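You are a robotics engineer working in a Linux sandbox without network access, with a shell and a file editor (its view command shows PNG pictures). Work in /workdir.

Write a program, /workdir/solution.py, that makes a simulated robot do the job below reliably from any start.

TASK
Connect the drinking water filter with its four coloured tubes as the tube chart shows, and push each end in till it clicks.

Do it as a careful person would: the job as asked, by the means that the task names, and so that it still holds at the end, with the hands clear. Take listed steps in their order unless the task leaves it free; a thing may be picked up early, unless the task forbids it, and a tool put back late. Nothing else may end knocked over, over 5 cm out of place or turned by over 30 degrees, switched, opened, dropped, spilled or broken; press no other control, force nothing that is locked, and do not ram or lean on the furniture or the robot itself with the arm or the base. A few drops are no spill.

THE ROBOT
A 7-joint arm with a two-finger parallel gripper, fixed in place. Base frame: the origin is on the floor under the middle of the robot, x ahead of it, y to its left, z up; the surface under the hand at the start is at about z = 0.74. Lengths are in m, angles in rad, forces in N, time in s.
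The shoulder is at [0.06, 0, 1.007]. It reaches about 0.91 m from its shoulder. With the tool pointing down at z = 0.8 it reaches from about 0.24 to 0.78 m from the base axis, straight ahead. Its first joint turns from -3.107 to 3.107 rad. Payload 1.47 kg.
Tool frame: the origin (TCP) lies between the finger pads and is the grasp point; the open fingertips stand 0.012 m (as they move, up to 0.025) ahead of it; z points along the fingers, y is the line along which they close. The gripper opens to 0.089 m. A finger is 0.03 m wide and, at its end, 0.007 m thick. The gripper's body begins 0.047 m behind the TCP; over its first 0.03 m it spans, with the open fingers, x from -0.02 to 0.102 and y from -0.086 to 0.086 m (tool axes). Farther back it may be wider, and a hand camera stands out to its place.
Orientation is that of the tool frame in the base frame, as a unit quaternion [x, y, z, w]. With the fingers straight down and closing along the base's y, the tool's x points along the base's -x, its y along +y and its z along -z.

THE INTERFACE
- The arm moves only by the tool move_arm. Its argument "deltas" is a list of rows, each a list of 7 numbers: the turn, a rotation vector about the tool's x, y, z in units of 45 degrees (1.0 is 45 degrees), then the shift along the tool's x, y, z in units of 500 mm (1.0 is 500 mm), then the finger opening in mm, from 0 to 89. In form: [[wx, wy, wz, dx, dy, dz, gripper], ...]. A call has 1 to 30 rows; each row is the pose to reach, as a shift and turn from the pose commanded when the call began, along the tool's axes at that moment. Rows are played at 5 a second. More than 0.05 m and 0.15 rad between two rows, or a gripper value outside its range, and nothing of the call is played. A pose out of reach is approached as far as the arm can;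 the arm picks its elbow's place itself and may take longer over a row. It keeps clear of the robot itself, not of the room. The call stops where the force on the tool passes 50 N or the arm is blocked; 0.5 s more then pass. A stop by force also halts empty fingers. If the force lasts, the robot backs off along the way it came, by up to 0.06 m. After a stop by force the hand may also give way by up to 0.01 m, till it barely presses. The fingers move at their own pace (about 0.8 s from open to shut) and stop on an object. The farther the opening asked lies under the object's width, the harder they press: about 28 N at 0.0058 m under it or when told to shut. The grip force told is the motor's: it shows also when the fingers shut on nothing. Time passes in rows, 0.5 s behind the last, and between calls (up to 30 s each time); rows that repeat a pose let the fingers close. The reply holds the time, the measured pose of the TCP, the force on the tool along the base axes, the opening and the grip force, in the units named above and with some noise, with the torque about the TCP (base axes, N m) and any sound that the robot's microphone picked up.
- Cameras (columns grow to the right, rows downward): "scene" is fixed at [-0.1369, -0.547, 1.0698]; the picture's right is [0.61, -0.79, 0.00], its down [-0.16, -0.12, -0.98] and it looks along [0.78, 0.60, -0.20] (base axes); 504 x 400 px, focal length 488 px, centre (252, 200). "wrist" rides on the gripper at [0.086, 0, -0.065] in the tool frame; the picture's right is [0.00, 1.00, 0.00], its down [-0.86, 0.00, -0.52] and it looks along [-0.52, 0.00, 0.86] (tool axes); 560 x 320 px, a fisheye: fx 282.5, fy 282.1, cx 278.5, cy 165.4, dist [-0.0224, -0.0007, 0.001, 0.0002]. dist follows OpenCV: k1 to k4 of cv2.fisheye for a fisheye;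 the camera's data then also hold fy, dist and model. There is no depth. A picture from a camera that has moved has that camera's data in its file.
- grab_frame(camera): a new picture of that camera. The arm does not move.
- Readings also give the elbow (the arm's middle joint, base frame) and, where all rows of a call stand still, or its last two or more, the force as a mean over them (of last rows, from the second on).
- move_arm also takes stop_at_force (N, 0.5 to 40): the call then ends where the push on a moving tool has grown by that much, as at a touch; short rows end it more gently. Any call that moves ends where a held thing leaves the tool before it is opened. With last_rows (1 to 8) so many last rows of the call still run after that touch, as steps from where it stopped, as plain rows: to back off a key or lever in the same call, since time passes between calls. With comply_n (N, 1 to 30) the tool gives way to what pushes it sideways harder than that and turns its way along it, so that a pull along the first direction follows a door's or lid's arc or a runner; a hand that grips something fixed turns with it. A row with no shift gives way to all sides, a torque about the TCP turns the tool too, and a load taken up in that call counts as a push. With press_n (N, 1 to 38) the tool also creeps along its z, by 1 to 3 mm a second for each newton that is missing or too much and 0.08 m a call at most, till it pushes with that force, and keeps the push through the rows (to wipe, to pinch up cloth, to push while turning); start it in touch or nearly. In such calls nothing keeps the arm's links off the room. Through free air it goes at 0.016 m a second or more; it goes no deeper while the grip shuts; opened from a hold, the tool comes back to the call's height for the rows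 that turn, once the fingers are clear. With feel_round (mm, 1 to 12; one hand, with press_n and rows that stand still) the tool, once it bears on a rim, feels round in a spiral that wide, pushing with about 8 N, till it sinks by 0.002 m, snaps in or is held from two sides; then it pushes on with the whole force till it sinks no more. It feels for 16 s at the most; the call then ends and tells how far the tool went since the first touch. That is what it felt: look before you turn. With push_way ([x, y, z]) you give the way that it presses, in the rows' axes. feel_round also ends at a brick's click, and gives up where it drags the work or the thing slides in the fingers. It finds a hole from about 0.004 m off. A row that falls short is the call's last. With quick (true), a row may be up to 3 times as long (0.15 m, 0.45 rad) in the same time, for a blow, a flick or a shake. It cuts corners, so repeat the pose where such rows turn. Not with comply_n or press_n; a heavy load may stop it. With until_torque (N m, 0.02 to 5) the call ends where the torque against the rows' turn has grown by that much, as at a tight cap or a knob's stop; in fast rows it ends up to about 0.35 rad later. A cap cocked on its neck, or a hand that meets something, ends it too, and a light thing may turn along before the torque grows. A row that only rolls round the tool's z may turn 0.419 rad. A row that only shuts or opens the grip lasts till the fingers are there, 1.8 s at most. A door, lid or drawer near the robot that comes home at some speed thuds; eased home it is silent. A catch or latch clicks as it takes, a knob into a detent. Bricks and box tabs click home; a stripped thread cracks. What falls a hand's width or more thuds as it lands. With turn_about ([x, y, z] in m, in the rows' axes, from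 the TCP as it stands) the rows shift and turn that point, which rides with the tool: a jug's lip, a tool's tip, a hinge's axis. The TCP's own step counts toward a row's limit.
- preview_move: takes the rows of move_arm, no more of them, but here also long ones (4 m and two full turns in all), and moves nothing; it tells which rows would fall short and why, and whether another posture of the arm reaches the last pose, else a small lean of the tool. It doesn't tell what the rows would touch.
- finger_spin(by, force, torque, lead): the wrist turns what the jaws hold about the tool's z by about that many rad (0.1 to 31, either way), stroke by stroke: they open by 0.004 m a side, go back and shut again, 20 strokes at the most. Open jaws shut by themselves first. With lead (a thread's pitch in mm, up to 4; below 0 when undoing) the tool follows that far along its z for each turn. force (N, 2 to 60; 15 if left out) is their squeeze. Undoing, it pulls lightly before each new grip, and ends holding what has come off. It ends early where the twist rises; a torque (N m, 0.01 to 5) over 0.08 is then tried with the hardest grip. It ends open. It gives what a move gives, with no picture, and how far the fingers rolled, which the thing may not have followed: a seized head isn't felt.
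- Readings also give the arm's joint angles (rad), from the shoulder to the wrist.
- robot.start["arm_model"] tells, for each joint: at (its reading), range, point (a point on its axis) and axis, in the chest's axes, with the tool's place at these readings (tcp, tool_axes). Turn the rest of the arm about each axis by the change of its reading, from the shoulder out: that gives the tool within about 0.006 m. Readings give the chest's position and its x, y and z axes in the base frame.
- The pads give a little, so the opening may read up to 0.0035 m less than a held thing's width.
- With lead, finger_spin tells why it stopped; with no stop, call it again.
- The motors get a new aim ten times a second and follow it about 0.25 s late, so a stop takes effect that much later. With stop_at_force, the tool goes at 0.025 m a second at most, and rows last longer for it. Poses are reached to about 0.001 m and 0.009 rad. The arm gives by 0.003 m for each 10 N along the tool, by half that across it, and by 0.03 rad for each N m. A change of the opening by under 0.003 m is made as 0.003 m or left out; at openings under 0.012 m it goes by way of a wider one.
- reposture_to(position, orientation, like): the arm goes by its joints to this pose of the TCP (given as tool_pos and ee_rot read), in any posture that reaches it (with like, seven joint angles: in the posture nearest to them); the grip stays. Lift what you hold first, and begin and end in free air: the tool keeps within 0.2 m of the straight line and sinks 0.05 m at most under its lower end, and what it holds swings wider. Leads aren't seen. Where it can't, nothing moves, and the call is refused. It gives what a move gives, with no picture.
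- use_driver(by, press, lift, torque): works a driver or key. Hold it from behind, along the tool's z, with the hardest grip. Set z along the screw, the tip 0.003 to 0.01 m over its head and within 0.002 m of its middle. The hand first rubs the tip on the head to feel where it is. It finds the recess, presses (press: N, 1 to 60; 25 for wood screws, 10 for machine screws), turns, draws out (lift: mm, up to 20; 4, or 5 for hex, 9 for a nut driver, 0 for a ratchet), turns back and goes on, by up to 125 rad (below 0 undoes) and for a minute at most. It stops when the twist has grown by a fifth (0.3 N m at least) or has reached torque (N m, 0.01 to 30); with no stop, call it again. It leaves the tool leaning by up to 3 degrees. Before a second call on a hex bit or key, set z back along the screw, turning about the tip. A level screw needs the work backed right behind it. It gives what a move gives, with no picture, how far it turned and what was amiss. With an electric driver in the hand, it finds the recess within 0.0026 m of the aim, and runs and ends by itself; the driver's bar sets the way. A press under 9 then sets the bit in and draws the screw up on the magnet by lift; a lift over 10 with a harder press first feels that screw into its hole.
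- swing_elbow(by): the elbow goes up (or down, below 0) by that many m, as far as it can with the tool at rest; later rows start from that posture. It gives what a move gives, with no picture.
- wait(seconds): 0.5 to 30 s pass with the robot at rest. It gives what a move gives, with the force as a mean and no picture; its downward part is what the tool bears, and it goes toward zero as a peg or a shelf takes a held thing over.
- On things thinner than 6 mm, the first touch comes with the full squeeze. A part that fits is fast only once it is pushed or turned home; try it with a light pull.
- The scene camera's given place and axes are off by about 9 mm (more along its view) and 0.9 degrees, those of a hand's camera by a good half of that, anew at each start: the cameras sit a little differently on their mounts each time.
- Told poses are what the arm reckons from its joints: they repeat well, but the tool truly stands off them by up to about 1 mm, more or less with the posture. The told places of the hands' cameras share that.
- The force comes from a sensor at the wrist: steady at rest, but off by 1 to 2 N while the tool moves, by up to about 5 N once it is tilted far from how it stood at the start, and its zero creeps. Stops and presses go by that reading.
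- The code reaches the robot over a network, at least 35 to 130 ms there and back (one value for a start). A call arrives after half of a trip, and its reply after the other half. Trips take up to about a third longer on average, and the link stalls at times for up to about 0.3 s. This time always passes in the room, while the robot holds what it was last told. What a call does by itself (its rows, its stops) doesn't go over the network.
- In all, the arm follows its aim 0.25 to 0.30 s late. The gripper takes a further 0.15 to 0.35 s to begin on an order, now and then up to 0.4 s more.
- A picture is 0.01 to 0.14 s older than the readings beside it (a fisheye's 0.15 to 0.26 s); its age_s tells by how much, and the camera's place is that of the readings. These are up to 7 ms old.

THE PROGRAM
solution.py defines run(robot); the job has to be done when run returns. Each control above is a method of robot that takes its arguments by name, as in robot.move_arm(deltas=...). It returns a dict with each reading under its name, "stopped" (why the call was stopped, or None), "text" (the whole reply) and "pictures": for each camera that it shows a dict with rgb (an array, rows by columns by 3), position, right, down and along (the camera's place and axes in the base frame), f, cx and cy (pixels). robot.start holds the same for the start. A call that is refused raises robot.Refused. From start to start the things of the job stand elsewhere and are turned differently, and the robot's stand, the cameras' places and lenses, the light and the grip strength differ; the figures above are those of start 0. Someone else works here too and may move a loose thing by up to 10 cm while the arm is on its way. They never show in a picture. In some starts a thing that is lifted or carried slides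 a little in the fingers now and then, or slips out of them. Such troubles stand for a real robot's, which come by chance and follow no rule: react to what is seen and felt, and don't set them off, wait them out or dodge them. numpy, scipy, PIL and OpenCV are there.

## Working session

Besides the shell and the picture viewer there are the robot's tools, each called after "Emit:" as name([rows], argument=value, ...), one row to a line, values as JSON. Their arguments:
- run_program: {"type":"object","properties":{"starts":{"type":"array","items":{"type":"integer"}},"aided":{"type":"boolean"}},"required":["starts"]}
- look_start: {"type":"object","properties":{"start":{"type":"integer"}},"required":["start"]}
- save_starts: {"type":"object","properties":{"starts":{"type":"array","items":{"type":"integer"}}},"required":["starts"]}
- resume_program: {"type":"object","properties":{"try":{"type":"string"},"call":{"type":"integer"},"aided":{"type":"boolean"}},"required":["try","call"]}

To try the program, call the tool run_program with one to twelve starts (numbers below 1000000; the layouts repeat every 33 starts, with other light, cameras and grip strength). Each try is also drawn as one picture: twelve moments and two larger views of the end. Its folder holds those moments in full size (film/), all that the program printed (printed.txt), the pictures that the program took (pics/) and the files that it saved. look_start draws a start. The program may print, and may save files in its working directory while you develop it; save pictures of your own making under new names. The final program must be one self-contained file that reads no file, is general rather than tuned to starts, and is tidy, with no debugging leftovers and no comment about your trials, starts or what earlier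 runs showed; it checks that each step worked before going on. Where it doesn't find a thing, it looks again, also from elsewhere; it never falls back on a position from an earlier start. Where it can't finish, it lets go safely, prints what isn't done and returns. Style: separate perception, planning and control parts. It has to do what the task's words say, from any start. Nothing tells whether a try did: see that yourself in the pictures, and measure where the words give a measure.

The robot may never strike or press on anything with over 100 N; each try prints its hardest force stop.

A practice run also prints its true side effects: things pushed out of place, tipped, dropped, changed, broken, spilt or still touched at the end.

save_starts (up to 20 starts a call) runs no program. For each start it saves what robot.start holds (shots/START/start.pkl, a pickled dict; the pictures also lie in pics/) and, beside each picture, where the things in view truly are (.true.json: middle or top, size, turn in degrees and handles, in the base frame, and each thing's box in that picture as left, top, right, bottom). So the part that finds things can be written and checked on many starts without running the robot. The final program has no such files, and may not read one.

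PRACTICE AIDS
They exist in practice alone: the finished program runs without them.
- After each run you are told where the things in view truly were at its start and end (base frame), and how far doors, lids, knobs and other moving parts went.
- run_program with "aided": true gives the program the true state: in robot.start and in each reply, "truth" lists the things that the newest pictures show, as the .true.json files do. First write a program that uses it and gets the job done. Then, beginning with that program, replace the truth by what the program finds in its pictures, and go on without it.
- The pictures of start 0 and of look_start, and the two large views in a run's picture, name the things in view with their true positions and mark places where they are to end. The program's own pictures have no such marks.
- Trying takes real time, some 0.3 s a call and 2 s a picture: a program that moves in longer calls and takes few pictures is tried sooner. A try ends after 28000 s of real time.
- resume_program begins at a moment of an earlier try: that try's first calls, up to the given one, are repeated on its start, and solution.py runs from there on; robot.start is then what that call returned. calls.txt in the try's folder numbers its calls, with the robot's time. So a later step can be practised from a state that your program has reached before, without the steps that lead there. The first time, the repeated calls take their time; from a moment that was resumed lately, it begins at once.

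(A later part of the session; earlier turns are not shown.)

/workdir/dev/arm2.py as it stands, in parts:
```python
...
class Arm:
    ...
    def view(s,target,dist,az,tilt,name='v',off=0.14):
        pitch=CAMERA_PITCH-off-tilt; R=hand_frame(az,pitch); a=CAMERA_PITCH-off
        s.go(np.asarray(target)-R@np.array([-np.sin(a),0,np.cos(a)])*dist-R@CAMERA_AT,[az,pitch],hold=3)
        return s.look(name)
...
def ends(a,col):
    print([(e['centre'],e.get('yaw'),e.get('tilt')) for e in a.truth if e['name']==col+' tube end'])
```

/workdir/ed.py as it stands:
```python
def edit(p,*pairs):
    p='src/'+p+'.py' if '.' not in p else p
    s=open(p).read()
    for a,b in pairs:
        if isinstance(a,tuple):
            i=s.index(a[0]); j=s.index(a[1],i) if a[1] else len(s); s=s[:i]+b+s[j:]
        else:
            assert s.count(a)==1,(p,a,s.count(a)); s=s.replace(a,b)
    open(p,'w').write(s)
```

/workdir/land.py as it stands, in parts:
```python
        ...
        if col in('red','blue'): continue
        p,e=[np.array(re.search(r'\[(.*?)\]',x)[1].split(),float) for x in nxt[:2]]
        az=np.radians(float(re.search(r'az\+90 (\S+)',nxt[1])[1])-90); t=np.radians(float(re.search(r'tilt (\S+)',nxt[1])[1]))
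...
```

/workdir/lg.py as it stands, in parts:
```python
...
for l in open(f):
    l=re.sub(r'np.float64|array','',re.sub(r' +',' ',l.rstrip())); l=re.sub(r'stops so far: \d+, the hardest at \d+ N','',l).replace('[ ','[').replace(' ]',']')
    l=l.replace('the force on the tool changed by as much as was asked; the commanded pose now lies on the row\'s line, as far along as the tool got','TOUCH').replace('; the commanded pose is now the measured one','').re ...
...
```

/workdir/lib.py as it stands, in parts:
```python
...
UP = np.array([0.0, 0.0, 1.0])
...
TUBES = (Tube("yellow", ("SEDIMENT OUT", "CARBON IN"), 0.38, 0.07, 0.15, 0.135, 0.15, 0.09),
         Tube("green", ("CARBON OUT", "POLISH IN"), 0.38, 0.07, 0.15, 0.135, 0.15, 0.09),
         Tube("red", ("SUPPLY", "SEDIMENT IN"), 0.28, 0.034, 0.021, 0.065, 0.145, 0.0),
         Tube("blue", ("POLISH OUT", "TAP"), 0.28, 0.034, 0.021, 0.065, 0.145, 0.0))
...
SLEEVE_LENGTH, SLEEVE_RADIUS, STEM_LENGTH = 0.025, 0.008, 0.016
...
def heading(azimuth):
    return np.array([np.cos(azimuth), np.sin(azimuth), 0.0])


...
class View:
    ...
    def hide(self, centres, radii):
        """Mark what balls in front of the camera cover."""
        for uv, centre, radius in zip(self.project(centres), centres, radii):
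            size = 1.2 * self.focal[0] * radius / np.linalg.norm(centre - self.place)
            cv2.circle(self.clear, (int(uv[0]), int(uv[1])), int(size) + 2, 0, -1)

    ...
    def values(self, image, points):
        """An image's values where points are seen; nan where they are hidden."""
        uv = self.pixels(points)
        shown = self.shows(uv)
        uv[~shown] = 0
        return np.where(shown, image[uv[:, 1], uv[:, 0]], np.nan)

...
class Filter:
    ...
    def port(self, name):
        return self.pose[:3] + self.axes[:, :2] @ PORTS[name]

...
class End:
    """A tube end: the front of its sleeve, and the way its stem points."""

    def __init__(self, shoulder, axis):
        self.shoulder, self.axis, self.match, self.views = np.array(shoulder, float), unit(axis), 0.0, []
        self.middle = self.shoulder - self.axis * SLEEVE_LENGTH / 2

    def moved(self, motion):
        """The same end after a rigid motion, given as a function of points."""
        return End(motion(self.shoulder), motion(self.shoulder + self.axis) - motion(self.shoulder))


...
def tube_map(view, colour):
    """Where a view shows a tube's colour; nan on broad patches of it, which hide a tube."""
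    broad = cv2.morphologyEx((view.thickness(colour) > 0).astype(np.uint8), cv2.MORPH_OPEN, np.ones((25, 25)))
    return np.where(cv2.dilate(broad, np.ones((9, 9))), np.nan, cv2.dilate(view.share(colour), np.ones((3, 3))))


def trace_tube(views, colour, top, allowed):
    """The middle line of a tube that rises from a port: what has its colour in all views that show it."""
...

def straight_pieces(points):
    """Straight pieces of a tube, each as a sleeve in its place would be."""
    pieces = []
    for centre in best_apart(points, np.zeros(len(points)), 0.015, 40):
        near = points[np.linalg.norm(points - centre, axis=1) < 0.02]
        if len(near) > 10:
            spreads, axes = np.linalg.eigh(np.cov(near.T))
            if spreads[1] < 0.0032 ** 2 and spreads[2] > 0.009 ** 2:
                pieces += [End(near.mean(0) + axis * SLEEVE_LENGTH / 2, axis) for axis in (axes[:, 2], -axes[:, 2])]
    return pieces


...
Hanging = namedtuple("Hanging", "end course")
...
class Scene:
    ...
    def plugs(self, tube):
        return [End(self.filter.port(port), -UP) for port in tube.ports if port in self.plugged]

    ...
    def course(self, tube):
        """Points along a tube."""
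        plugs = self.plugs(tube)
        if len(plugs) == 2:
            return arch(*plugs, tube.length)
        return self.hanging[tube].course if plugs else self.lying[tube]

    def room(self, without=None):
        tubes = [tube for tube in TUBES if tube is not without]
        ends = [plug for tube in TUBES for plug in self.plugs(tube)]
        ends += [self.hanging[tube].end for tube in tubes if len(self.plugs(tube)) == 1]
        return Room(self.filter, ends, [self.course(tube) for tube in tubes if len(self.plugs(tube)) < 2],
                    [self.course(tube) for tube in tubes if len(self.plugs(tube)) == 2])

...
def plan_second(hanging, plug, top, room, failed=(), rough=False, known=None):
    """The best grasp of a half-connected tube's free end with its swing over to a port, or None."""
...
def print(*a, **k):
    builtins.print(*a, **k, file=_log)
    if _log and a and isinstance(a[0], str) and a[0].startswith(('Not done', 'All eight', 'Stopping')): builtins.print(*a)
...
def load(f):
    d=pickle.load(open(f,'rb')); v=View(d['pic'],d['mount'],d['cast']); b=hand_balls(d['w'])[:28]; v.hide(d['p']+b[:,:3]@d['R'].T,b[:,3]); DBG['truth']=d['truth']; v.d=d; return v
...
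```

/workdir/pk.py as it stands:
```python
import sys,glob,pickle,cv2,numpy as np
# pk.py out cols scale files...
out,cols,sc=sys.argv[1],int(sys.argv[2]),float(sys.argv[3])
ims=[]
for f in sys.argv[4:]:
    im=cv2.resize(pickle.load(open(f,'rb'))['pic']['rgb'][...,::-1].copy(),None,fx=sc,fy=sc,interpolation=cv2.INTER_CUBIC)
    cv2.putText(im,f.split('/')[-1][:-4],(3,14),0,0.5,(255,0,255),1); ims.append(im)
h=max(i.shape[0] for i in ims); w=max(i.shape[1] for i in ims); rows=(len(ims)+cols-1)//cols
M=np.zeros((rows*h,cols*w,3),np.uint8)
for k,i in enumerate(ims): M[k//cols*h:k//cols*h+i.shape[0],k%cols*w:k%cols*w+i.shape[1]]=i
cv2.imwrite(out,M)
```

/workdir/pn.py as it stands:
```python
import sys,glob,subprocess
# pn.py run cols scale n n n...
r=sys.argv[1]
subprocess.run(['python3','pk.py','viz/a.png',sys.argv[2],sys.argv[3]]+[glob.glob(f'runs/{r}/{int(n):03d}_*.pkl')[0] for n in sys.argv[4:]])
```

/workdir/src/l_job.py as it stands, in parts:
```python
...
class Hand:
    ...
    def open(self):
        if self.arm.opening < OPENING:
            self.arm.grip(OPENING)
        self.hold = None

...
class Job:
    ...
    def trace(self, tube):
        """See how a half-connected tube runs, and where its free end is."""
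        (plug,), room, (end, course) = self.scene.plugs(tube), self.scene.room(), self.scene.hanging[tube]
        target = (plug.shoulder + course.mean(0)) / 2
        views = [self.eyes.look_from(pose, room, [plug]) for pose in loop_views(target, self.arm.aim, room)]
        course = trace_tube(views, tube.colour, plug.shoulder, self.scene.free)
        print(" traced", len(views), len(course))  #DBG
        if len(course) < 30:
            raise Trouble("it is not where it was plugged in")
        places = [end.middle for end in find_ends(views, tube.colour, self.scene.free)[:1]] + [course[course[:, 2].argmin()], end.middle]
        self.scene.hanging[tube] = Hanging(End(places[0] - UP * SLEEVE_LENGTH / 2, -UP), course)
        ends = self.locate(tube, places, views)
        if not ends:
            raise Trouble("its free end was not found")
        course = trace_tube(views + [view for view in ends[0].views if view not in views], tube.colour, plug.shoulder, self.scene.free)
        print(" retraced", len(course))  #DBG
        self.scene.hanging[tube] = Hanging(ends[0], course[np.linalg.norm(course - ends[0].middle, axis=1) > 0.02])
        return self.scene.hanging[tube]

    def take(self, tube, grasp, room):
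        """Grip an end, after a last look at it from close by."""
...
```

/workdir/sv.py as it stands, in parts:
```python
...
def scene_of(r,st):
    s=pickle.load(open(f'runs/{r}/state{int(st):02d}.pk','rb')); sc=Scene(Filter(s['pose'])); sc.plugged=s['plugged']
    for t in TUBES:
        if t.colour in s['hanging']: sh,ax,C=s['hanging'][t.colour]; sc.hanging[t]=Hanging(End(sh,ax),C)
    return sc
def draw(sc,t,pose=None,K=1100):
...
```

```bash
cd /workdir && python lg.py 023_start16 272 284 | cut -c1-250; echo; python lg.py 023_start16 479 512 | cut -c1-250; python pn.py 023_start16 3 0.9 32 47 48 49 50 51
```

```text
 t=273.5 [0.4152 -0.1674 0.8101] [-156 32 0] err [-0.3 0.1 0.6] F [0.8, -1.3, 0.0] w 0.0308 q [-0.1 0.3 -0.1 2.1 -0.3 1.2 2.7] el 1.27
 t=274.7 [0.4155 -0.1682 0.8104] [-156 37 0] err [0. -0.7 0.9] F [1.0, -1.2, -0.5] w 0.0308 q [-0.1 0.4 -0.1 2.1 -0.4 1.3 2.7] el 1.26
 pic 32 take
 END take green m0.92 [0.3942 -0.1771 0.747] az+90 -66 tilt 90.1 err [-0.8 0.1 -0.] true yaw -64.0 tilt 90
 t=277.2 [0.4158 -0.1682 0.7711] [-156 37 0] err [0.2 -0.5 1.5] F [0.6, -0.7, 2.5] w 0.0308 q [-0.1 0.5 -0.1 2.1 -0.3 1.2 2.7] el 1.25
 t=279.0 [0.4144 -0.1691 0.771] [-156 37 0] err [-1.2 -1.4 1.4] F [-3.2, -3.6, 5.0] w 0.0171 q [-0.1 0.5 -0.1 2.1 -0.4 1.2 2.7] el 1.25
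 drag 0
 t=279.7 [0.4145 -0.1686 0.7712] [-156 37 0] err [-38.3 -17.3 -311.3] F [-0.6, -0.4, 3.6] w 0.0171 q [-0.1 0.5 -0.1 2.1 -0.4 1.2 2.7] el 1.25 stopped in row 1: TOUCH
 t=280.6 [0.4157 -0.1684 0.7716] [-156 37 0] err [-37.1 -17.1 -310.9] F [2.2, -1.2, -0.7] w 0.0171 q [-0.1 0.5 -0.1 2.1 -0.4 1.2 2.7] el 1.25 stopped in row 1: TOUCH
The green tube: it is caught on the way.
 t=281.7 [0.4142 -0.1682 0.7714] [-156 37 0] err [-1.4 -0.5 1.8] F [0.4, -1.5, -0.2] w 0.0171 q [-0.1 0.5 -0.1 2.1 -0.4 1.2 2.7] el 1.25 stopped in row 2: TOUCH
 t=282.5 [0.4146 -0.1683 0.7714] [-156 37 0] err [-1. -0.6 1.8] F [1.1, -1.5, -0.2] w 0.0171 q [-0.1 0.5 -0.1 2.1 -0.4 1.2 2.7] el 1.25 stopped in row 1: TOUCH

 t=490.1 [0.4145 0.0836 0.9608] [43 -14 0] err [0.9 0.4 0.8] F [0.2, -1.2, -0.2] w 0.0308 q [0.8 -0.2 -0.5 2.2 -0.2 1.3 -0.3] el 1.30
 t=494.9 [0.4212 0.1301 0.8831] [152 -34 0] err [0.6 0.6 1.4] F [-0.4, -0.2, 0.2] w 0.0308 q [0.9 -0.3 -0.4 2.7 -1.1 0.7 -1.3] el 1.30
 t=497.4 [0.4328 0.124 0.8432] [152 -34 0] err [0.7 0.6 0.9] F [-0.5, -0.5, 0.3] w 0.0308 q [0.9 -0.2 -0.5 2.7 -1.2 0.6 -1.1] el 1.30
 t=499.4 [0.4328 0.1239 0.8432] [152 -34 0] err [0.7 0.5 0.9] F [-0.5, -0.5, 0.1] w 0.0049 q [0.9 -0.2 -0.5 2.7 -1.2 0.6 -1.1] el 1.30
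 t=503.6 [0.4342 0.1272 0.9179] [152 -33 0] err [-0.1 -28. 59.9] F [1.9, -2.1, -3.0] w 0.0049 q [1. -0.4 -0.4 2.6 -1. 0.8 -1.4] el 1.30 stopped in row 3: TOUCH
 t=505.4 [0.4336 0.1355 0.9149] [152 -34 0] err [-0.7 -19.7 56.9] F [3.0, -3.9, -3.9] w 0.0049 q [1. -0.4 -0.4 2.6 -1. 0.8 -1.4] el 1.30 stopped in row 2: TOUCH
The green tube: it is caught on the way.
 t=509.2 [0.43 0.1256 0.845] [152 -34 0] err [-2.1 2.2 2.7] F [-0.7, -0.3, 0.6] w 0.0049 q [0.9 -0.2 -0.5 2.7 -1.2 0.6 -1.1] el 1.30
 t=511.2 [0.4309 0.1259 0.845] [152 -34 0] err [-1.2 2.5 2.7] F [-0.6, -0.4, 0.2] w 0.0308 q [0.9 -0.2 -0.5 2.7 -1.2 0.6 -1.1] el 1.30
```

View /workdir/viz/a.png

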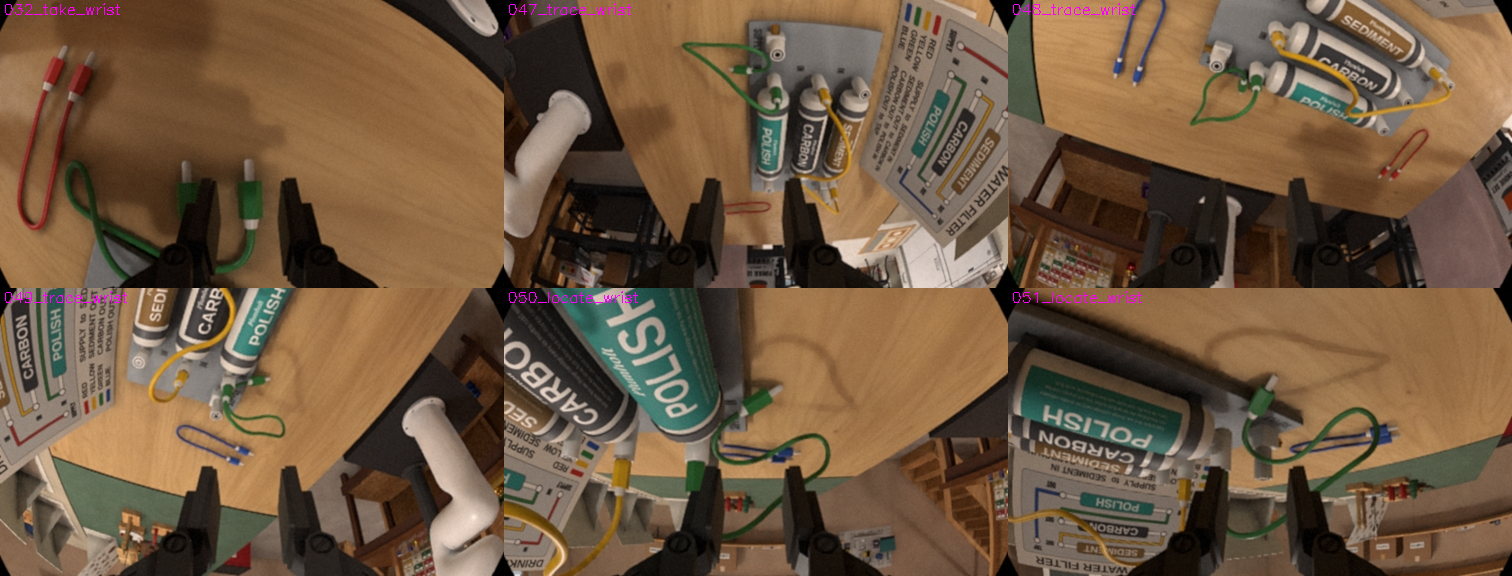

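```bash
cd /workdir && python - <<'E'
from ed import edit
edit('e_ends',("def straight_pieces",'''def thinned(course, views, colour):
    """A traced tube without the points that more views speak against, unless that leaves a gap."""
    against = sum(view.values(cv2.dilate(tube_map(view, colour), np.ones((3, 3))), course) < 0.5 for view in views)
    least = [against[near].min() for near in cKDTree(course).query_ball_point(course, 0.022)]
    return course[against <= least]


def straight_pieces'''))
edit('l_job',("""        course = trace_tube(views + [view for view in ends[0].views if view not in views], tube.colour, plug.shoulder, self.scene.free)
""","""        course = thinned(course, ends[0].views, tube.colour)
"""))
E
sh mklib.sh; cat > tr.py <<'E'
from sv import *
import re
def traces(r):
    """(state, far pics, close pics) of each finished trace"""
    far,close,out,col=[],[],[],None
    for l in open(f'runs/{r}/log.txt'):
        w=l.split()
        if w[:1]==['pic']:
            if w[2]=='trace':
                if close or len(far)==3: far,close=[],[]
                far.append(int(w[1]))
            elif w[2]=='locate' and far: close.append(int(w[1]))
            else: far,close=[],[]
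        if w[:1]==['END']: col=w[2]
        if w[:1]==['STATE'] and far and close: out.append((int(w[1]),col,far,close)); far,close=[],[]
    return out
def redo(r,st,col,far,close):
    L=lambda ns:[load(f) for n in ns for f in glob.glob(f'runs/{r}/{n:03d}_*.pkl')]
    F,C=L(far),L(close); sc=scene_of(r,st); t=next(t for t in TUBES if t.colour==col); plug=sc.plugs(t)[0]; e=sc.hanging[t].end
    for v in F+C: v.hide(np.array([plug.middle]),[SLEEVE_RADIUS])
    c0=trace_tube(F,col,plug.shoulder,sc.free); c=thinned(c0,C,col); sc.hanging[t]=Hanging(e,c[np.linalg.norm(c-e.middle,axis=1)>0.02])
    return sc,t,len(c0)
if __name__=='__main__':
    ims=[]
    for a in sys.argv[1:]:
        r,*ks=a.split(','); T=traces(r)
        for k in map(int,ks) if ks else range(len(T)):
            sc,t,n0=redo(r,*T[k]); port=next(p for p in t.ports if p not in sc.plugged)
            p=plan_second(sc.hanging[t],sc.plugs(t)[0],sc.filter.port(port),sc.room(without=t))
            print(r,k,T[k][:2],n0,len(sc.hanging[t].course),p and '%.1f g%.1f lean %.0f %s'%(p.cost,p.grasp.cost,np.degrees(p.grasp.hold.lean),np.degrees(p.grasp.pose.angles).round()))
            ims.append(draw(sc,t,p and p.grasp.pose,K=1000))
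    cv2.imwrite('viz/a.png',np.hstack(ims))
E
python tr.py 023_start16,0,1,2,5 023_start28,0,1; python lg.py 023_start28 | cut -c1-150 | grep -v touch
```

```text
023_start16 0 (3, 'yellow') 1083 512 2.3 g1.2 lean 45 [ 41. -11. -12.]
023_start16 1 (5, 'yellow') 1015 696 1.9 g0.5 lean 39 [122. -29.  -2.]
023_start16 2 (10, 'green') 903 417 17.6 g16.2 lean 60 [-154.   -2.   -0.]
023_start16 5 (19, 'green') 460 234 40.5 g10.3 lean 39 [165.   5.   0.]
023_start28 0 (3, 'yellow') 1282 517 14.2 g12.9 lean 52 [ 75.  18. -10.]
023_start28 1 (4, 'yellow') 2023 529 10.3 g8.8 lean 60 [76. -8. 16.]
  21 p6cal 26 0.24 0.47 [4.4 -1.1 8.5 -6.4 11. -2.8] [0.5808 0.0518 0.8171 -0.0861]
  28 p8 END found2 yellow m0.86 [0.3631 0.2094 0.7454] e [0.4 0.2 -1.2] tilt 90
  28 p8 END found2 yellow m0.86 [0.39 0.2443 0.7473] e [0.2 -0. 0.4] tilt 90
  28 p8 plan 4.8 1.3 lean 39 [144. 51. 0.] 1
  45 p9 drag 0
  59 p10 areas [861. 0.]
  59 p10 first CARBON IN 180 1
  98 p12 PLUGGED yellow CARBON IN 1 0.002
 118 p15 traced 3 1282
 133 p17 END found4 yellow m0.71 [0.6251 0.2898 0.7479] e [-1.8 0.1 0.8] tilt 71
 148 p19 END found5 yellow m0.76 [0.6257 0.2904 0.7484] e [-1.2 0.7 1.1] tilt 71
 148 p19 retraced 191
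 148 p19 cost ((13.9), (12.6))
 148 p19 rearrange way 93 later 4.1 [-0.038 -0.044 0.02] ((0.3), False, ([-102., 7., -0.]))
 192 p22 traced 3 2023
 203 p24 END found4 yellow m0.73 [0.5914 0.2847 0.7524] e [-0.9 0.3 1.5] tilt 55
 221 p26 END found4 yellow m0.79 [0.5917 0.2843 0.7522] e [-0.6 -0.1 1.4] tilt 55
 221 p26 retraced 381
 221 p26 cost ((9.9), (8.3))
 221 p26 second SEDIMENT OUT 9.9 8.3 lean 60 [76. -8. 16.] round -169 to -158
 240 p27The yellow tube: the end is not where it was.
 263 p31 traced 3 1653
 279 p33 END found3 yellow m0.71 [0.6229 0.2821 0.7508] e [-1.9 -0.3 0.8] tilt 57
 298 p35 END found3 yellow m0.74 [0.6234 0.2815 0.7514] e [-1.6 -0.8 1.4] tilt 57
 298 p35 retraced 352
 298 p35 cost ((10.3), (9.0))
 298 p35 rearrange way 95 later 5.2 [-0.042 0. 0.005] ((0.8), False, ([-96., 16., -0.]))
 335 p35 RESISTS
 339 p35 RESISTS
 t=341.8 [0.5174 0.3304 1.0903] [-96 16 0] q [0.6 0.6 0.2 0.8 -0.3 1.9 2.4] el 1.22 heard: thud
 355 p38 traced 3 0
 355 p38The yellow tube: it is not where it was plugged in.
 377 p42 traced 3 2129
 393 p44 END found4 yellow m0.75 [0.4883 0.4277 0.7492] e [-0.8 -0.7 -0.2] tilt 85
 411 p46 END found5 yellow m0.78 [0.4882 0.4279 0.7495] e [-0.9 -0.5 0.1] tilt 85
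 411 p46 retraced 307
 411 p46 cost ((8.6), (7.1))
 411 p46 rearrange way 108 later 4.7 [0.028 -0.116 0.019] ((0.5), False, ([-102., -20., 30.]))
 460 p49 traced 3 1237
 474 p51 END found3 yellow m0.73 [0.525 0.2723 0.7648] e [-2.3 1. 1.8] tilt 61
 491 p53 END found2 yellow m0.74 [0.5251 0.2699 0.7636] e [-2.2 -0.9 0.8] tilt 61
 491 p53 retraced 562
 491 p53 cost ((11.4), (8.7))
 491 p53 second SEDIMENT OUT 11.4 8.7 lean 45 [37. 2. -32.] round -204 to -150
 508 p54The yellow tube: the end is not where it was.
 526 p57 END found2 green m0.90 [0.4806 -0.2181 0.7469] e [1. 0.5 0.] tilt 90
 526 p57 END found2 green m0.90 [0.4763 -0.2615 0.7489] e [0.7 1. 1.7] tilt 90
 526 p57 plan 5.8 1.8 lean 45 [-185. 45. 0.] -1
 554 p58 drag 4
 570 p59 areas [0. 0.]
 570 p59 first CARBON OUT 150 -1
 623 p61 PLUGGED green CARBON OUT 1 0.0005
 634 p64 traced 3 550
 652 p66 END found4 green m0.77 [0.5604 -0.0985 0.7572] e [0.8 0.3 1.6] tilt 7
 652 p66 retraced 409
 652 p66 cost ((2.3), (0.1))
 652 p66 second POLISH IN 2.3 0.1 lean 32 [-91. -35. 8.] round 200 to 180
 724 p69 PLUGGED green POLISH IN 1 0.002
 734 p71 END found2 red m0.92 [0.5673 -0.2697 0.7471] e [0.5 0.8 0.3] tilt 90
 734 p71 END found2 red m0.91 [0.5548 -0.3121 0.7483] e [1. 0.4 1.3] tilt 90
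 734 p71 move [((1.6), 85, ([-193., 5., 0.]), ([0.581, -0.274, 0.769])), None]
 762 p72 drag 0
 797 p74 END found2 red m0.90 [0.34 0.2705 0.7477] e [-1. 0.5 0.9] tilt 90
 797 p74 END found2 red m0.90 [0.2673 0.2497 0.7485] e [-0.5 1.1 1.4] tilt 90
 797 p74 plan 11.5 1.4 lean 32 [-82. 58. -0.] -1
 808 p75 drag 0
 822 p76 areas [300. 781.]
 822 p76 first SEDIMENT IN -60 -1
 862 p78 PLUGGED red SEDIMENT IN 1 0.0015000000000000005
 877 p81 traced 3 262
 884 p83 END found3 red m0.76 [0.6369 0.2702 0.797] e [-0.9 1.5 1.2] tilt 12
 884 p83 retraced 203
 884 p83 cost ((8.8), (2.9))
 884 p83 rearrange way 34 later 11.7 [0.001 -0.001 -0.001] None
 884 p83 swivel [-90. -60.]
 930 p86 traced 3 313
 944 p88 END found3 red m0.76 [0.6238 0.2791 0.7996] e [-0.5 1.8 1.9] tilt 11
 944 p88 retraced 203
 944 p88 cost ((11.5), (5.5))
 944 p88 second SUPPLY 11.5 5.5 lean 52 [133. -54. 17.] round 100 to 112
1009 p91 PLUGGED red SUPPLY 1 0.0
1017 p93 END found2 blue m0.82 [0.4306 0.3887 0.7491] e [0. -0.1 1.9] tilt 90
1017 p93 END found2 blue m0.80 [0.4287 0.3718 0.7485] e [-0. 0.8 1.5] tilt 90
1017 p93 move [None, ((0.7), 90, ([165., -0., 0.]), ([0.568, 0.39 , 0.768]))]
1034 p93 drag 5
1068 p95 END found2 blue m0.87 [0.2983 0.3651 0.7475] e [-1.2 -0.1 0.6] tilt 90
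1068 p95 END found2 blue m0.86 [0.2801 0.3694 0.7474] e [-0.5 -0.4 0.4] tilt 90
1068 p95 move [None, ((0.8), 90, ([65., 0., 0.]), ([0.228, 0.271, 0.768]))]
1080 p95 drag 0
1110 p97 END found2 blue m0.79 [0.2373 0.3439 0.7487] e [-1.4 -0.4 1.6] tilt 90
1110 p97 END found2 blue m0.72 [0.2249 0.3373 0.7454] e [1.9 0.6 0.] tilt 90
1110 p97 move [None, ((0.7), 90, ([20., -0., 0.]), ([0.31 , 0.199, 0.768]))]
1123 p97 drag 0
1148 p97The blue tube: no end lies well enough to be taken.
1168 p100 END found2 blue m0.87 [0.3232 0.3907 0.746] e [-0.7 -0.4 -0.7] tilt 89
1168 p100 plan 2.7 1.2 lean 39 [70. 51. 0.] -1
1182 p101 drag 0
1196 p102 areas [225. 666.]
1196 p102 first POLISH OUT -135 -1
1243 p104 PLUGGED blue POLISH OUT 1 0.0005
1259 p107 traced 3 485
1271 p109 END found5 blue m0.80 [0.5472 -0.054 0.7713] e [0.9 0.8 1.6] tilt 8
1271 p109 retraced 326
1271 p109 cost ((0.3), (0.2))
1271 p109 second TAP 0.3 0.2 lean 32 [-103. -33. -10.] round 18 to -98
1297 p111Stopping: cap ['yellow tube in SEDIMENT OUT', 'blue tube in TAP']
```

View /workdir/viz/a.png

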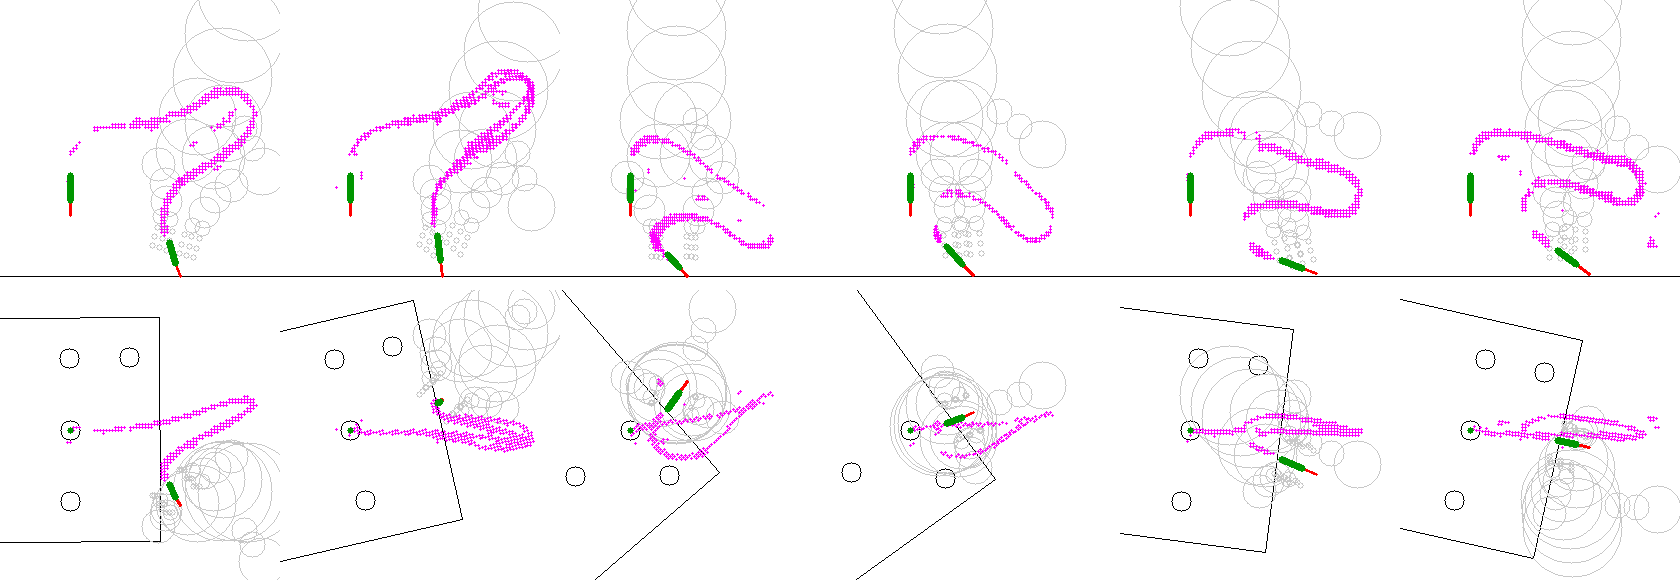

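```bash
cd /workdir && python lg.py 023_start28 298 356 | cut -c1-200;  python pn.py 023_start28 3 0.9 29 30 35 36 37 38
```

```text
 t=298.1 [0.4913 0.1422 0.9163] [-135 -39 0] err [0.1 0.1 0.2] F [0.2, -0.1, -1.3] w 0.0312 q [0.5 -0.2 -0.1 2.6 1.1 0.3 1.6] el 1.30
 pic 35 locate
 END found3 yellow m0.74 [0.6234 0.2815 0.7514] az+90 167 tilt 55.9 err [-1.6 -0.8 1.4] true yaw -51.0 tilt 57
 retraced 352
 cost ((10.3), (9.0))
 STATE 6 call None
 rearrange way 95 later 5.2 [-0.042 0. 0.005] ((0.8), False, ([-96., 16., -0.]))
 t=307.5 [0.5759 0.3335 0.9277] [-96 16 0] err [1.2 -0. 1.] F [0.5, -0.2, 0.0] w 0.0312 q [0.5 0.7 0.2 1.1 -0.3 1.5 2.4] el 1.19
 t=312.1 [0.5731 0.3144 0.8593] [-96 16 0] err [0.5 -0.1 -0.1] F [0.3, -0.2, 0.1] w 0.0312 q [0.5 0.7 0.2 1.3 -0.3 1.3 2.5] el 1.20
 t=314.6 [0.5726 0.3111 0.818] [-96 16 0] err [0.3 -0.4 -0.] F [0.2, -0.3, -0.2] w 0.0312 q [0.5 0.8 0.2 1.4 -0.4 1.2 2.5] el 1.18
 t=316.6 [0.5721 0.312 0.8177] [-96 16 0] err [-0.2 0.5 -0.3] F [0.2, -0.5, -0.1] w 0.0049 q [0.5 0.8 0.2 1.4 -0.4 1.2 2.5] el 1.19
 t=324.6 [0.53 0.3119 0.8317] [-96 16 0] err [-0.2 0.1 0.3] F [0.3, -0.8, -0.1] w 0.0049 q [0.5 0.6 0.2 1.6 -0.3 1.2 2.5] el 1.22
 t=326.6 [0.53 0.3119 0.8317] [-96 16 0] err [-0.2 0.1 0.3] F [-0.1, -0.4, -0.2] w 0.0308 q [0.5 0.6 0.2 1.6 -0.3 1.2 2.5] el 1.22
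 t=331.1 [0.5332 0.3365 0.918] [-96 16 0] err [0.3 0.2 -0.] F [0.2, -0.8, -0.7] w 0.0308 q [0.5 0.6 0.2 1.3 -0.3 1.4 2.5] el 1.22
 t=333.2 [0.5343 0.3418 0.9408] [-96 16 0] err [-0.8 -13.5 -44.5] F [0.4, -1.7, -1.5] w 0.0312 q [0.5 0.6 0.2 1.3 -0.3 1.5 2.5] el 1.22 stopped in row 1: TOUCH
 t=334.7 [0.5342 0.3439 0.9495] [-96 16 0] err [-0.9 -11.4 -35.8] F [0.9, -2.9, -2.5] w 0.0312 q [0.5 0.6 0.2 1.2 -0.3 1.5 2.5] el 1.22 stopped in row 2: TOUCH
 RESISTS
 t=335.6 [0.533 0.3391 0.9193] [-96 16 0] err [0.1 2.8 1.3] F [0.0, -0.2, 0.4] w 0.0308 q [0.5 0.6 0.2 1.3 -0.3 1.4 2.5] el 1.22
 t=337.5 [0.5334 0.3433 0.9381] [-96 16 0] err [-1.7 -12. -47.2] F [0.3, -1.0, -1.0] w 0.0308 q [0.5 0.6 0.2 1.3 -0.3 1.5 2.5] el 1.22 stopped in row 1: TOUCH
 t=339.1 [0.5348 0.3434 0.9486] [-97 16 0] err [-0.3 -11.9 -36.7] F [0.9, -3.0, -2.1] w 0.0312 q [0.6 0.6 0.2 1.2 -0.3 1.5 2.5] el 1.22 stopped in row 2: TOUCH
 RESISTS
 t=340.1 [0.5316 0.3384 0.9184] [-96 16 0] err [-1.3 2.1 0.4] F [-0.1, -0.4, -0.7] w 0.0308 q [0.5 0.6 0.2 1.3 -0.3 1.4 2.5] el 1.22
 t=341.8 [0.5174 0.3304 1.0903] [-96 16 0] err [-1.9 3.8 0.3] F [-0.2, -0.2, -0.7] w 0.0308 q [0.6 0.6 0.2 0.8 -0.3 1.9 2.4] el 1.22 heard: thud
 reposture
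 t=343.7 [0.5113 0.0889 1.0905] [-90 0 0] err [-0.1 0.1 0.5] F [0.2, 0.2, -0.1] w 0.0308 q [0.1 -0.1 0.1 1.8 0. 1.4 1.8] el 1.30
 t=345.3 [0.5877 0.1034 1.0879] [-90 -14 0] err [0.1 -0.4 0.4] F [0.1, -0.5, -0.9] w 0.0308 q [0.1 0.2 0. 1.5 0.2 1.4 1.6] el 1.28
 pic 36 trace
 t=349.8 [0.6254 0.2166 1.11] [0 3 0] err [0.1 0.2 -0.2] F [0.2, -0.2, -0.5] w 0.0308 q [0.2 0.5 0.2 1. -0.1 1.6 0.4] el 1.24
 pic 37 trace
 t=354.8 [0.5444 0.3201 1.0876] [112 -14 0] err [-0.1 -0.3 0.1] F [0.1, -0.3, 0.0] w 0.0308 q [0.4 0.5 0.5 1.1 -0.5 1.7 -1.2] el 1.24
 pic 38 trace
 traced 3 0
The yellow tube: it is not where it was plugged in.
```

View /workdir/viz/a.png

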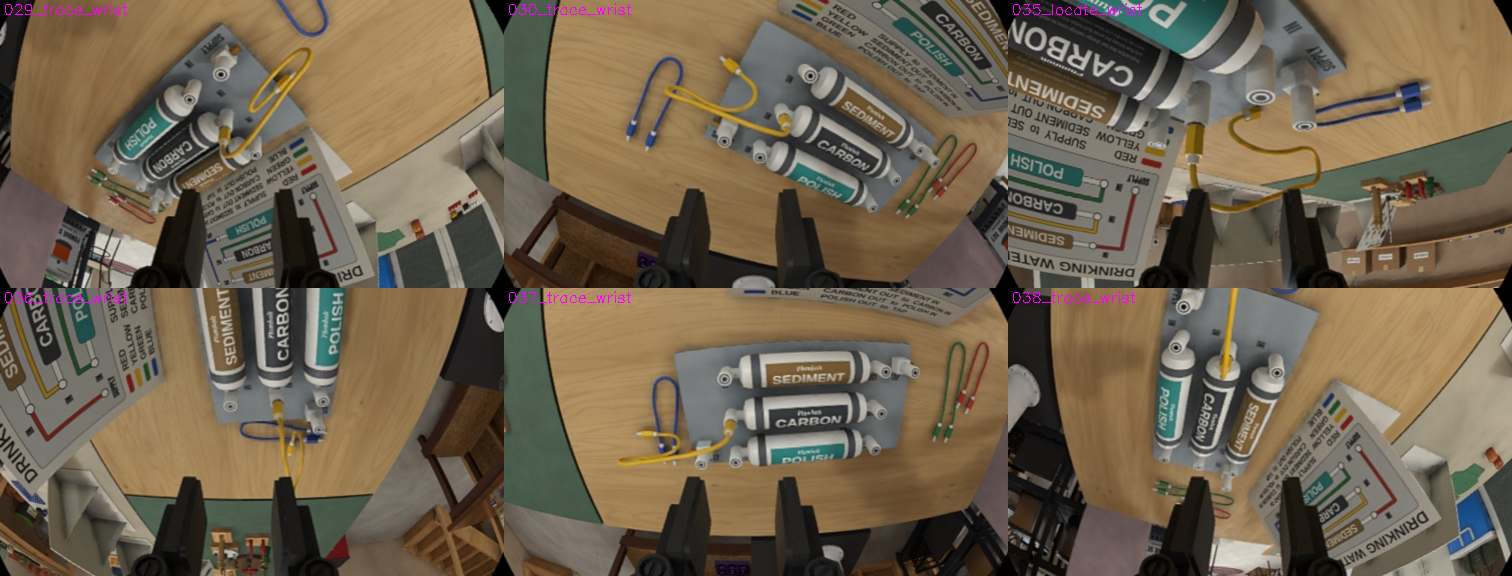

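```bash
cd /workdir && cat > kink.py <<'E'
from tr import *
import json
def rows(r):
    out=[]; L=open(f'runs/{r}/log.txt').read().split('\n'); pic=0; take={}; 
    for i,l in enumerate(L):
        w=l.split()
        if w[:1]==['pic']: pic=int(w[1])
        if w[:2]==['END','take']: take[w[2]]=(pic,np.array(re.search(r'\[(.*?)\]',l)[1].split(),float)); col=w[2]
        if w[:1]==['first']:
            p,sh=take[col]; T=load(glob.glob(f'runs/{r}/{p:03d}_*.pkl')[0]).d['truth']
            E=[t for t in T if t['name']==col+' tube end']; M=[t for t in T if t['name']==col+' tube']
            k=None
            if len(E)==2 and M:
                E.sort(key=lambda t:np.linalg.norm(t['centre']-sh)); a,b=(np.array(t['centre']) for t in E); ax=heading(np.radians(E[0]['yaw']-90)); lat=np.cross(UP,ax); lat*=np.sign(lat@(a-b))
                d=np.array(M[0]['centre'])-(a+b)/2; k=(round(d@lat*1000),round(-d@ax*1000))
            nxt=next((re.sub(r'np.float64','',x) for x in L[i:] if x.startswith(' cost')),None); tl=next((x.split('tilt')[-1] for x in L[i:] if x.startswith(' END found')),None)
            out.append((r,col,k,' '.join(w[1:]),tl,nxt))
    return out
if __name__=='__main__':
  for g in sys.argv[1:]:
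    for r in sorted(glob.glob(f'runs/{g}_*')):
        for x in rows(r[5:]):
            if x[1] in('yellow','green') or x[2] and abs(x[2][0])>30: print(*x)
E
python kink.py 023
```

```text
023_start11 yellow (-3, 128) CARBON IN -45 -1  20  cost ((1.2), (0.0))
023_start11 green (42, 114) POLISH IN 82 -1  12  cost ((4.4), (2.1))
023_start15 yellow (37, 117) CARBON IN 180 1  8  cost ((1.5), (0.4))
023_start15 green (-2, 128) POLISH IN 90 -1  15  cost ((2.9), (1.6))
023_start16 yellow (-54, 105) CARBON IN 172 1  36  cost ((1.2), (0.1))
023_start16 green (-56, 32) POLISH IN 90 -1  60  cost ((13.8), (12.3))
023_start17 yellow (46, 113) CARBON IN -45 -1  9  cost ((1.4), (0.1))
023_start17 green (52, 106) POLISH IN 82 -1  13  cost ((4.1), (0.2))
023_start17 blue (31, 91) POLISH OUT -150 -1  14  cost ((2.8), (2.2))
023_start18 yellow (19, 126) CARBON IN -53 -1  6  cost ((1.5), (0.1))
023_start18 green (-18, 126) POLISH IN 82 -1  11  cost ((1.6), (0.1))
023_start20 yellow (-3, 128) CARBON IN 180 1  45  cost ((1.6), (0.3))
023_start20 green (-68, 46) POLISH IN 82 -1  55  cost ((6.2), (5.0))
023_start22 yellow (91, 48) CARBON IN 172 1  50  cost ((8.5), (7.3))
023_start22 green (-9, 125) POLISH IN 82 -1  11  cost ((1.6), (0.3))
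023_start26 yellow (68, 73) CARBON IN 180 1  2  cost ((1.7), (0.5))
023_start26 green (-65, 81) POLISH IN 90 -1  56  cost ((2.1), (1.1))
023_start27 yellow (-51, 101) CARBON IN 180 1  10  cost ((3.1), (1.8))
023_start27 green (-90, 46) POLISH IN 90 -1  21  cost ((4.5), (3.9))
023_start28 yellow (-66, 49) CARBON IN 180 1  71  cost ((13.9), (12.6))
023_start28 green (13, 127) CARBON OUT 150 -1  7  cost ((2.3), (0.1))
023_start28 blue (38, 78) POLISH OUT -135 -1  8  cost ((0.3), (0.2))
023_start30 yellow (0, 128) CARBON IN 180 1  7  cost ((1.3), (0.1))
023_start30 green (7, 126) POLISH IN 90 -1  12  cost ((3.6), (1.6))
023_start30 blue (34, 82) TAP -90 1  25  cost None
023_start7 yellow (0, 128) CARBON IN 180 1  17  cost ((2.5), (1.3))
023_start7 green (52, 104) POLISH IN -98 1 None None
```

```bash
cd /workdir && python lg.py 023_start28 221 241 | cut -c1-170 | grep -v "^ t=22[0-1]"; python lg.py 023_start28 492 509 | cut -c1-170; python lg.py 023_start16 144 153 | cut -c1-170; python pk.py viz/a.png 3 0.9 runs/023_start28/027* runs/023_start28/054* runs/023_start16/020*
```

```text
 pic 26 locate
 END found4 yellow m0.79 [0.5917 0.2843 0.7522] az+90 176 tilt 53.9 err [-0.6 -0.1 1.4] true yaw -70.0 tilt 55
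 retraced 381
 cost ((9.9), (8.3))
 STATE 4 call None
 second SEDIMENT OUT 9.9 8.3 lean 60 [76. -8. 16.] round -169 to -158
 t=231.1 [0.576 0.2536 1.0897] [20 -9 10] err [-0.3 -0.1 -0.3] F [0.2, -0.7, -0.7] w 0.0312 q [0.3 0.6 0.1 0.9 0.1 1.8 0.1] el 1.22
 t=234.5 [0.5997 0.2748 0.9375] [77 -8 15] err [0.1 0.6 -0.2] F [0.2, -0.8, -0.8] w 0.0312 q [0.3 0.9 0.3 0.9 -0.1 1.7 -0.8] el 1.16
 t=240.1 [0.6058 0.2776 0.8237] [77 -8 16] err [-0.4 0.1 0.2] F [0.2, -0.8, 0.0] w 0.0312 q [0.3 0.9 0.2 1. -0.1 1.5 -0.8] el 1.14
 pic 27 take
 END take yellow m0.63 [0.5916 0.2846 0.7519] az+90 177 tilt 54.4 err [-34.6 4.2 -2.9] true yaw -43.0 tilt 74
The yellow tube: the end is not where it was.
 t=499.9 [0.5054 0.2924 0.9603] [37 2 -14] err [-0.2 0.5 0.3] F [0.1, 0.2, -0.4] w 0.0312 q [0.6 0.2 0. 1.8 -0.3 1.1 0.2] el 1.28
 t=505.0 [0.5052 0.2927 0.8601] [37 2 -28] err [-0.4 0.8 31.5] F [-0.3, 1.5, 1.7] w 0.0312 q [0.8 0.4 -0. 1.9 -0.6 1. 0.5] el 1.26 stopped in row 4: TOUCH
 t=507.6 [0.506 0.2913 0.8288] [37 1 -31] err [0.4 -0.6 0.2] F [-0.2, 0.3, 0.1] w 0.0312 q [0.8 0.4 -0. 1.9 -0.7 0.9 0.6] el 1.25
 pic 54 take
 END take yellow m0.41 [0.534 0.2512 0.7605] az+90 86 tilt 63.0 err [-1.8 -6.5 -6.] true yaw -88.0 tilt 47
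The yellow tube: the end is not where it was.
 t=152.2 [0.6525 0.178 0.8228] [35 3 -6] err [-0.2 -0. -0.3] F [0.2, -0.4, -0.2] w 0.0308 q [0.4 0.6 -0.1 1.7 -0. 0.8 -0.3] el 1.22
 pic 20 take
 END take yellow m0.60 [0.6612 0.1769 0.7526] az+90 118 tilt 34.5 err [89.5 5.5 1.] true yaw -156.0 tilt 45
The yellow tube: the end is not where it was.
```

View /workdir/viz/a.png

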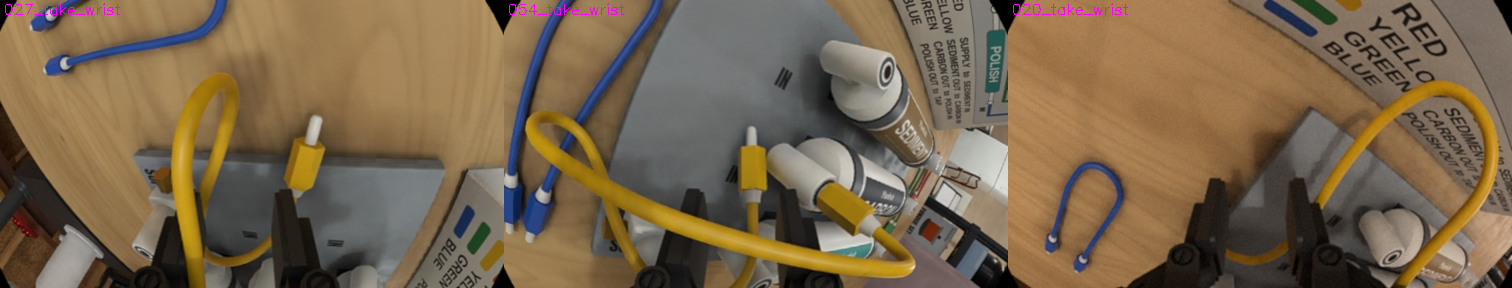

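```bash
cd /workdir && cat > kink2.py <<'E'
from lib import *
import json
for n in range(33):
    T={}
    for c in('scene','wrist'):
        for t in json.load(open(f'shots/{n}/pics/000_{c}.true.json'))['things']: T[(t['name'],tuple(t['centre']))]=t
    T=list(T.values()); s=''
    for col in('yellow','green','red','blue'):
        E=[t for t in T if t['name']==col+' tube end']; M=[t for t in T if t['name']==col+' tube']
        if len(E)==2 and M:
            a,b=(np.array(t['centre']) for t in E); ax=heading(np.radians(E[0]['yaw']-90)); lat=np.cross(UP,ax); d=np.array(M[0]['centre'])-(a+b)/2
            k=(abs(round(d@lat*1000)),round(-d@ax*1000),round(M[0]['centre'][2]*1000-744))
            if k[0]>25 or k[2]>3: s+=f' {col}{k}'
        else: s+=f' {col}?'
    print(n,s,end=' | ')
E
python kink2.py; sed -n 1,60p rod.py
```

```text
0  green(31, 122, 0) | 1  yellow(47, 112, 0) | 2  | 3  | 4  | 5  yellow(0, 126, 5) | 6  red(4, 97, 6) | 7  green(52, 104, 1) | 8  | 9  yellow(12, 115, 42) | 10  | 11  yellow(3, 128, 4) | 12  yellow(6, 119, 35) green(49, 111, 0) | 13  green(4, 125, 11) | 14  yellow(4, 125, 12) red(0, 96, 7) | 15  blue(1, 97, 8) | 16  yellow(54, 105, 0) green(65, 34, 7) | 17  | 18  | 19  blue(30, 87, 0) | 20  green(68, 46, 9) | 21  | 22  yellow(57, 100, 0) green(9, 125, 11) | 23  | 24  | 25  red(7, 98, 4) | 26  green(69, 78, 2) | 27  yellow(51, 101, 9) green(82, 62, 1) | 28  yellow(67, 48, 5) | 29  yellow(5, 125, 13) | 30  green(13, 125, 15) blue(41, 79, 0) | 31  green(70, 74, 7) | 32  | import numpy as np, cv2
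from scipy.optimize import minimize
from scipy.spatial.transform import Rotation as Ro
N=20
def rest(L,kink=0.0,at=0.04,back=0.0):
    s=(np.arange(N+1))*L/N; ds=L/N
    g=lambda c,w: np.exp(-((s-c)/w)**2)/np.exp(-((s-c)/w)**2).sum()
    hp=np.clip(1.5-np.abs(s-L/2)/0.028,0,1); hp/=hp.sum()
    return np.pi*hp+kink*(g(at,0.025)-g(L-at,0.025))+back*(-g(0.13,0.03)+g(L-0.13,0.03))
class Rod:
    def __init__(s,L,th0,B,mend=0.12):
        s.L,s.th0,s.B,s.mend=L,th0,B,mend; s.x=np.zeros((N+1)*3); s.x[3*np.arange(N+1)+1]=0.01; s.x[0::3]=0.01; s.anchor=None; s.mu=0.7
    def fk(s,X,base,R0):
        X=X.reshape(len(X),N+1,3); M=Ro.from_rotvec(X.reshape(-1,3)).as_matrix().reshape(len(X),N+1,3,3)@Ro.from_rotvec(np.outer(s.th0,[0,1,0])).as_matrix()
        R=np.tile(R0,(len(X),1,1)); p=base+R[:,:,2]*0.033; P=[p]
        for i in range(N):
            R=R@M[:,i]; p=p+R[:,:,2]*s.L/N; P.append(p)
        R=R@M[:,N]; P+=[p+R[:,:,2]*0.02,p+R[:,:,2]*0.033,p+R[:,:,2]*0.049]
        return np.stack(P,1),R[:,:,2]
    def energy(s,X,base,R0):
        P,a=s.fk(X,base,R0); ds=s.L/N
        E=0.5*s.B/ds*(X**2).sum(1)+ds*P[:,:N+1,2].sum(1)+s.mend*P[:,N+1,2]
        r=np.r_[[0.0032]*(N+1),0.0074,0.0074,0.002]
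        E+=150*(np.maximum(r-P[:,:,2],0)**2).sum(1)
        if s.anchor is not None: E+=100*((P[:,-1,:2]-s.anchor)**2).sum(1)
        return E
    def solve(s,base,R0=np.eye(3)):
        def f(x):
            E=s.energy(np.vstack([x,x+1e-6*np.eye(len(x))]),base,R0); return E[0]*1e3,(E[1:]-E[0])*1e9
        s.x=minimize(f,s.x,jac=True,method='BFGS',options=dict(gtol=2e-3,maxiter=300)).x
        s.P,s.a=[q[0] for q in s.fk(s.x[None],base,R0)]
    def step(s,base,R0=np.eye(3)):
        for _ in range(6):
            s.solve(base,R0); tip=s.P[-1]; n=300*max(0.002-tip[2],0)+300*np.maximum(0.0074-s.P[-3:-1,2],0).sum()
            if n<=0:
                if s.anchor is None: return
                s.anchor=None; continue
            if s.anchor is None: s.anchor=tip[:2].copy(); return
            d=tip[:2]-s.anchor; ft=200*np.linalg.norm(d); s.ratio=ft/n
            if ft<=s.mu*n*1.05: return
            s.anchor=s.anchor+d/np.linalg.norm(d)*min(0.008,0.03*(ft/n-s.mu)+0.001)
    def show(s,base):
        sh=s.P[-2]-base; out=sh[:2]/np.linalg.norm(sh[:2])
        return 'aside %3.0f y %3.0f drop %3.0f out-tilt %3.0f tilt %3.0f | loop x %4.0f..%3.0f y %3.0f top %3.0f'%(np.hypot(*sh[:2])*1e3,sh[1]*1e3,-sh[2]*1e3,np.degrees(np.arctan2(s.a[:2]@out,-s.a[2])),np.degrees(np.arccos(-s.a[2])),(s.P[:,0]-base[0]).min()*1e3,(s.P[:,0]-base[0]).max()*1e3,np.abs(s.P[:,1]-base[1]).max()*1e3,(s.P[:,2].max()-base[2])*1e3)
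if __name__=='__main__':
    hi=np.array([0,0,0.5])
    for B,m in ((0.003,0.05),(0.004,0.1),(0.005,0.1),(0.006,0.2),(0.008,0.2),(0.010,0.3),(0.013,0.3)):
        for L in (0.39,0.29):
            r=Rod(L,rest(L),B,m); r.solve(hi); print(B,m,L,r.show(hi))
```

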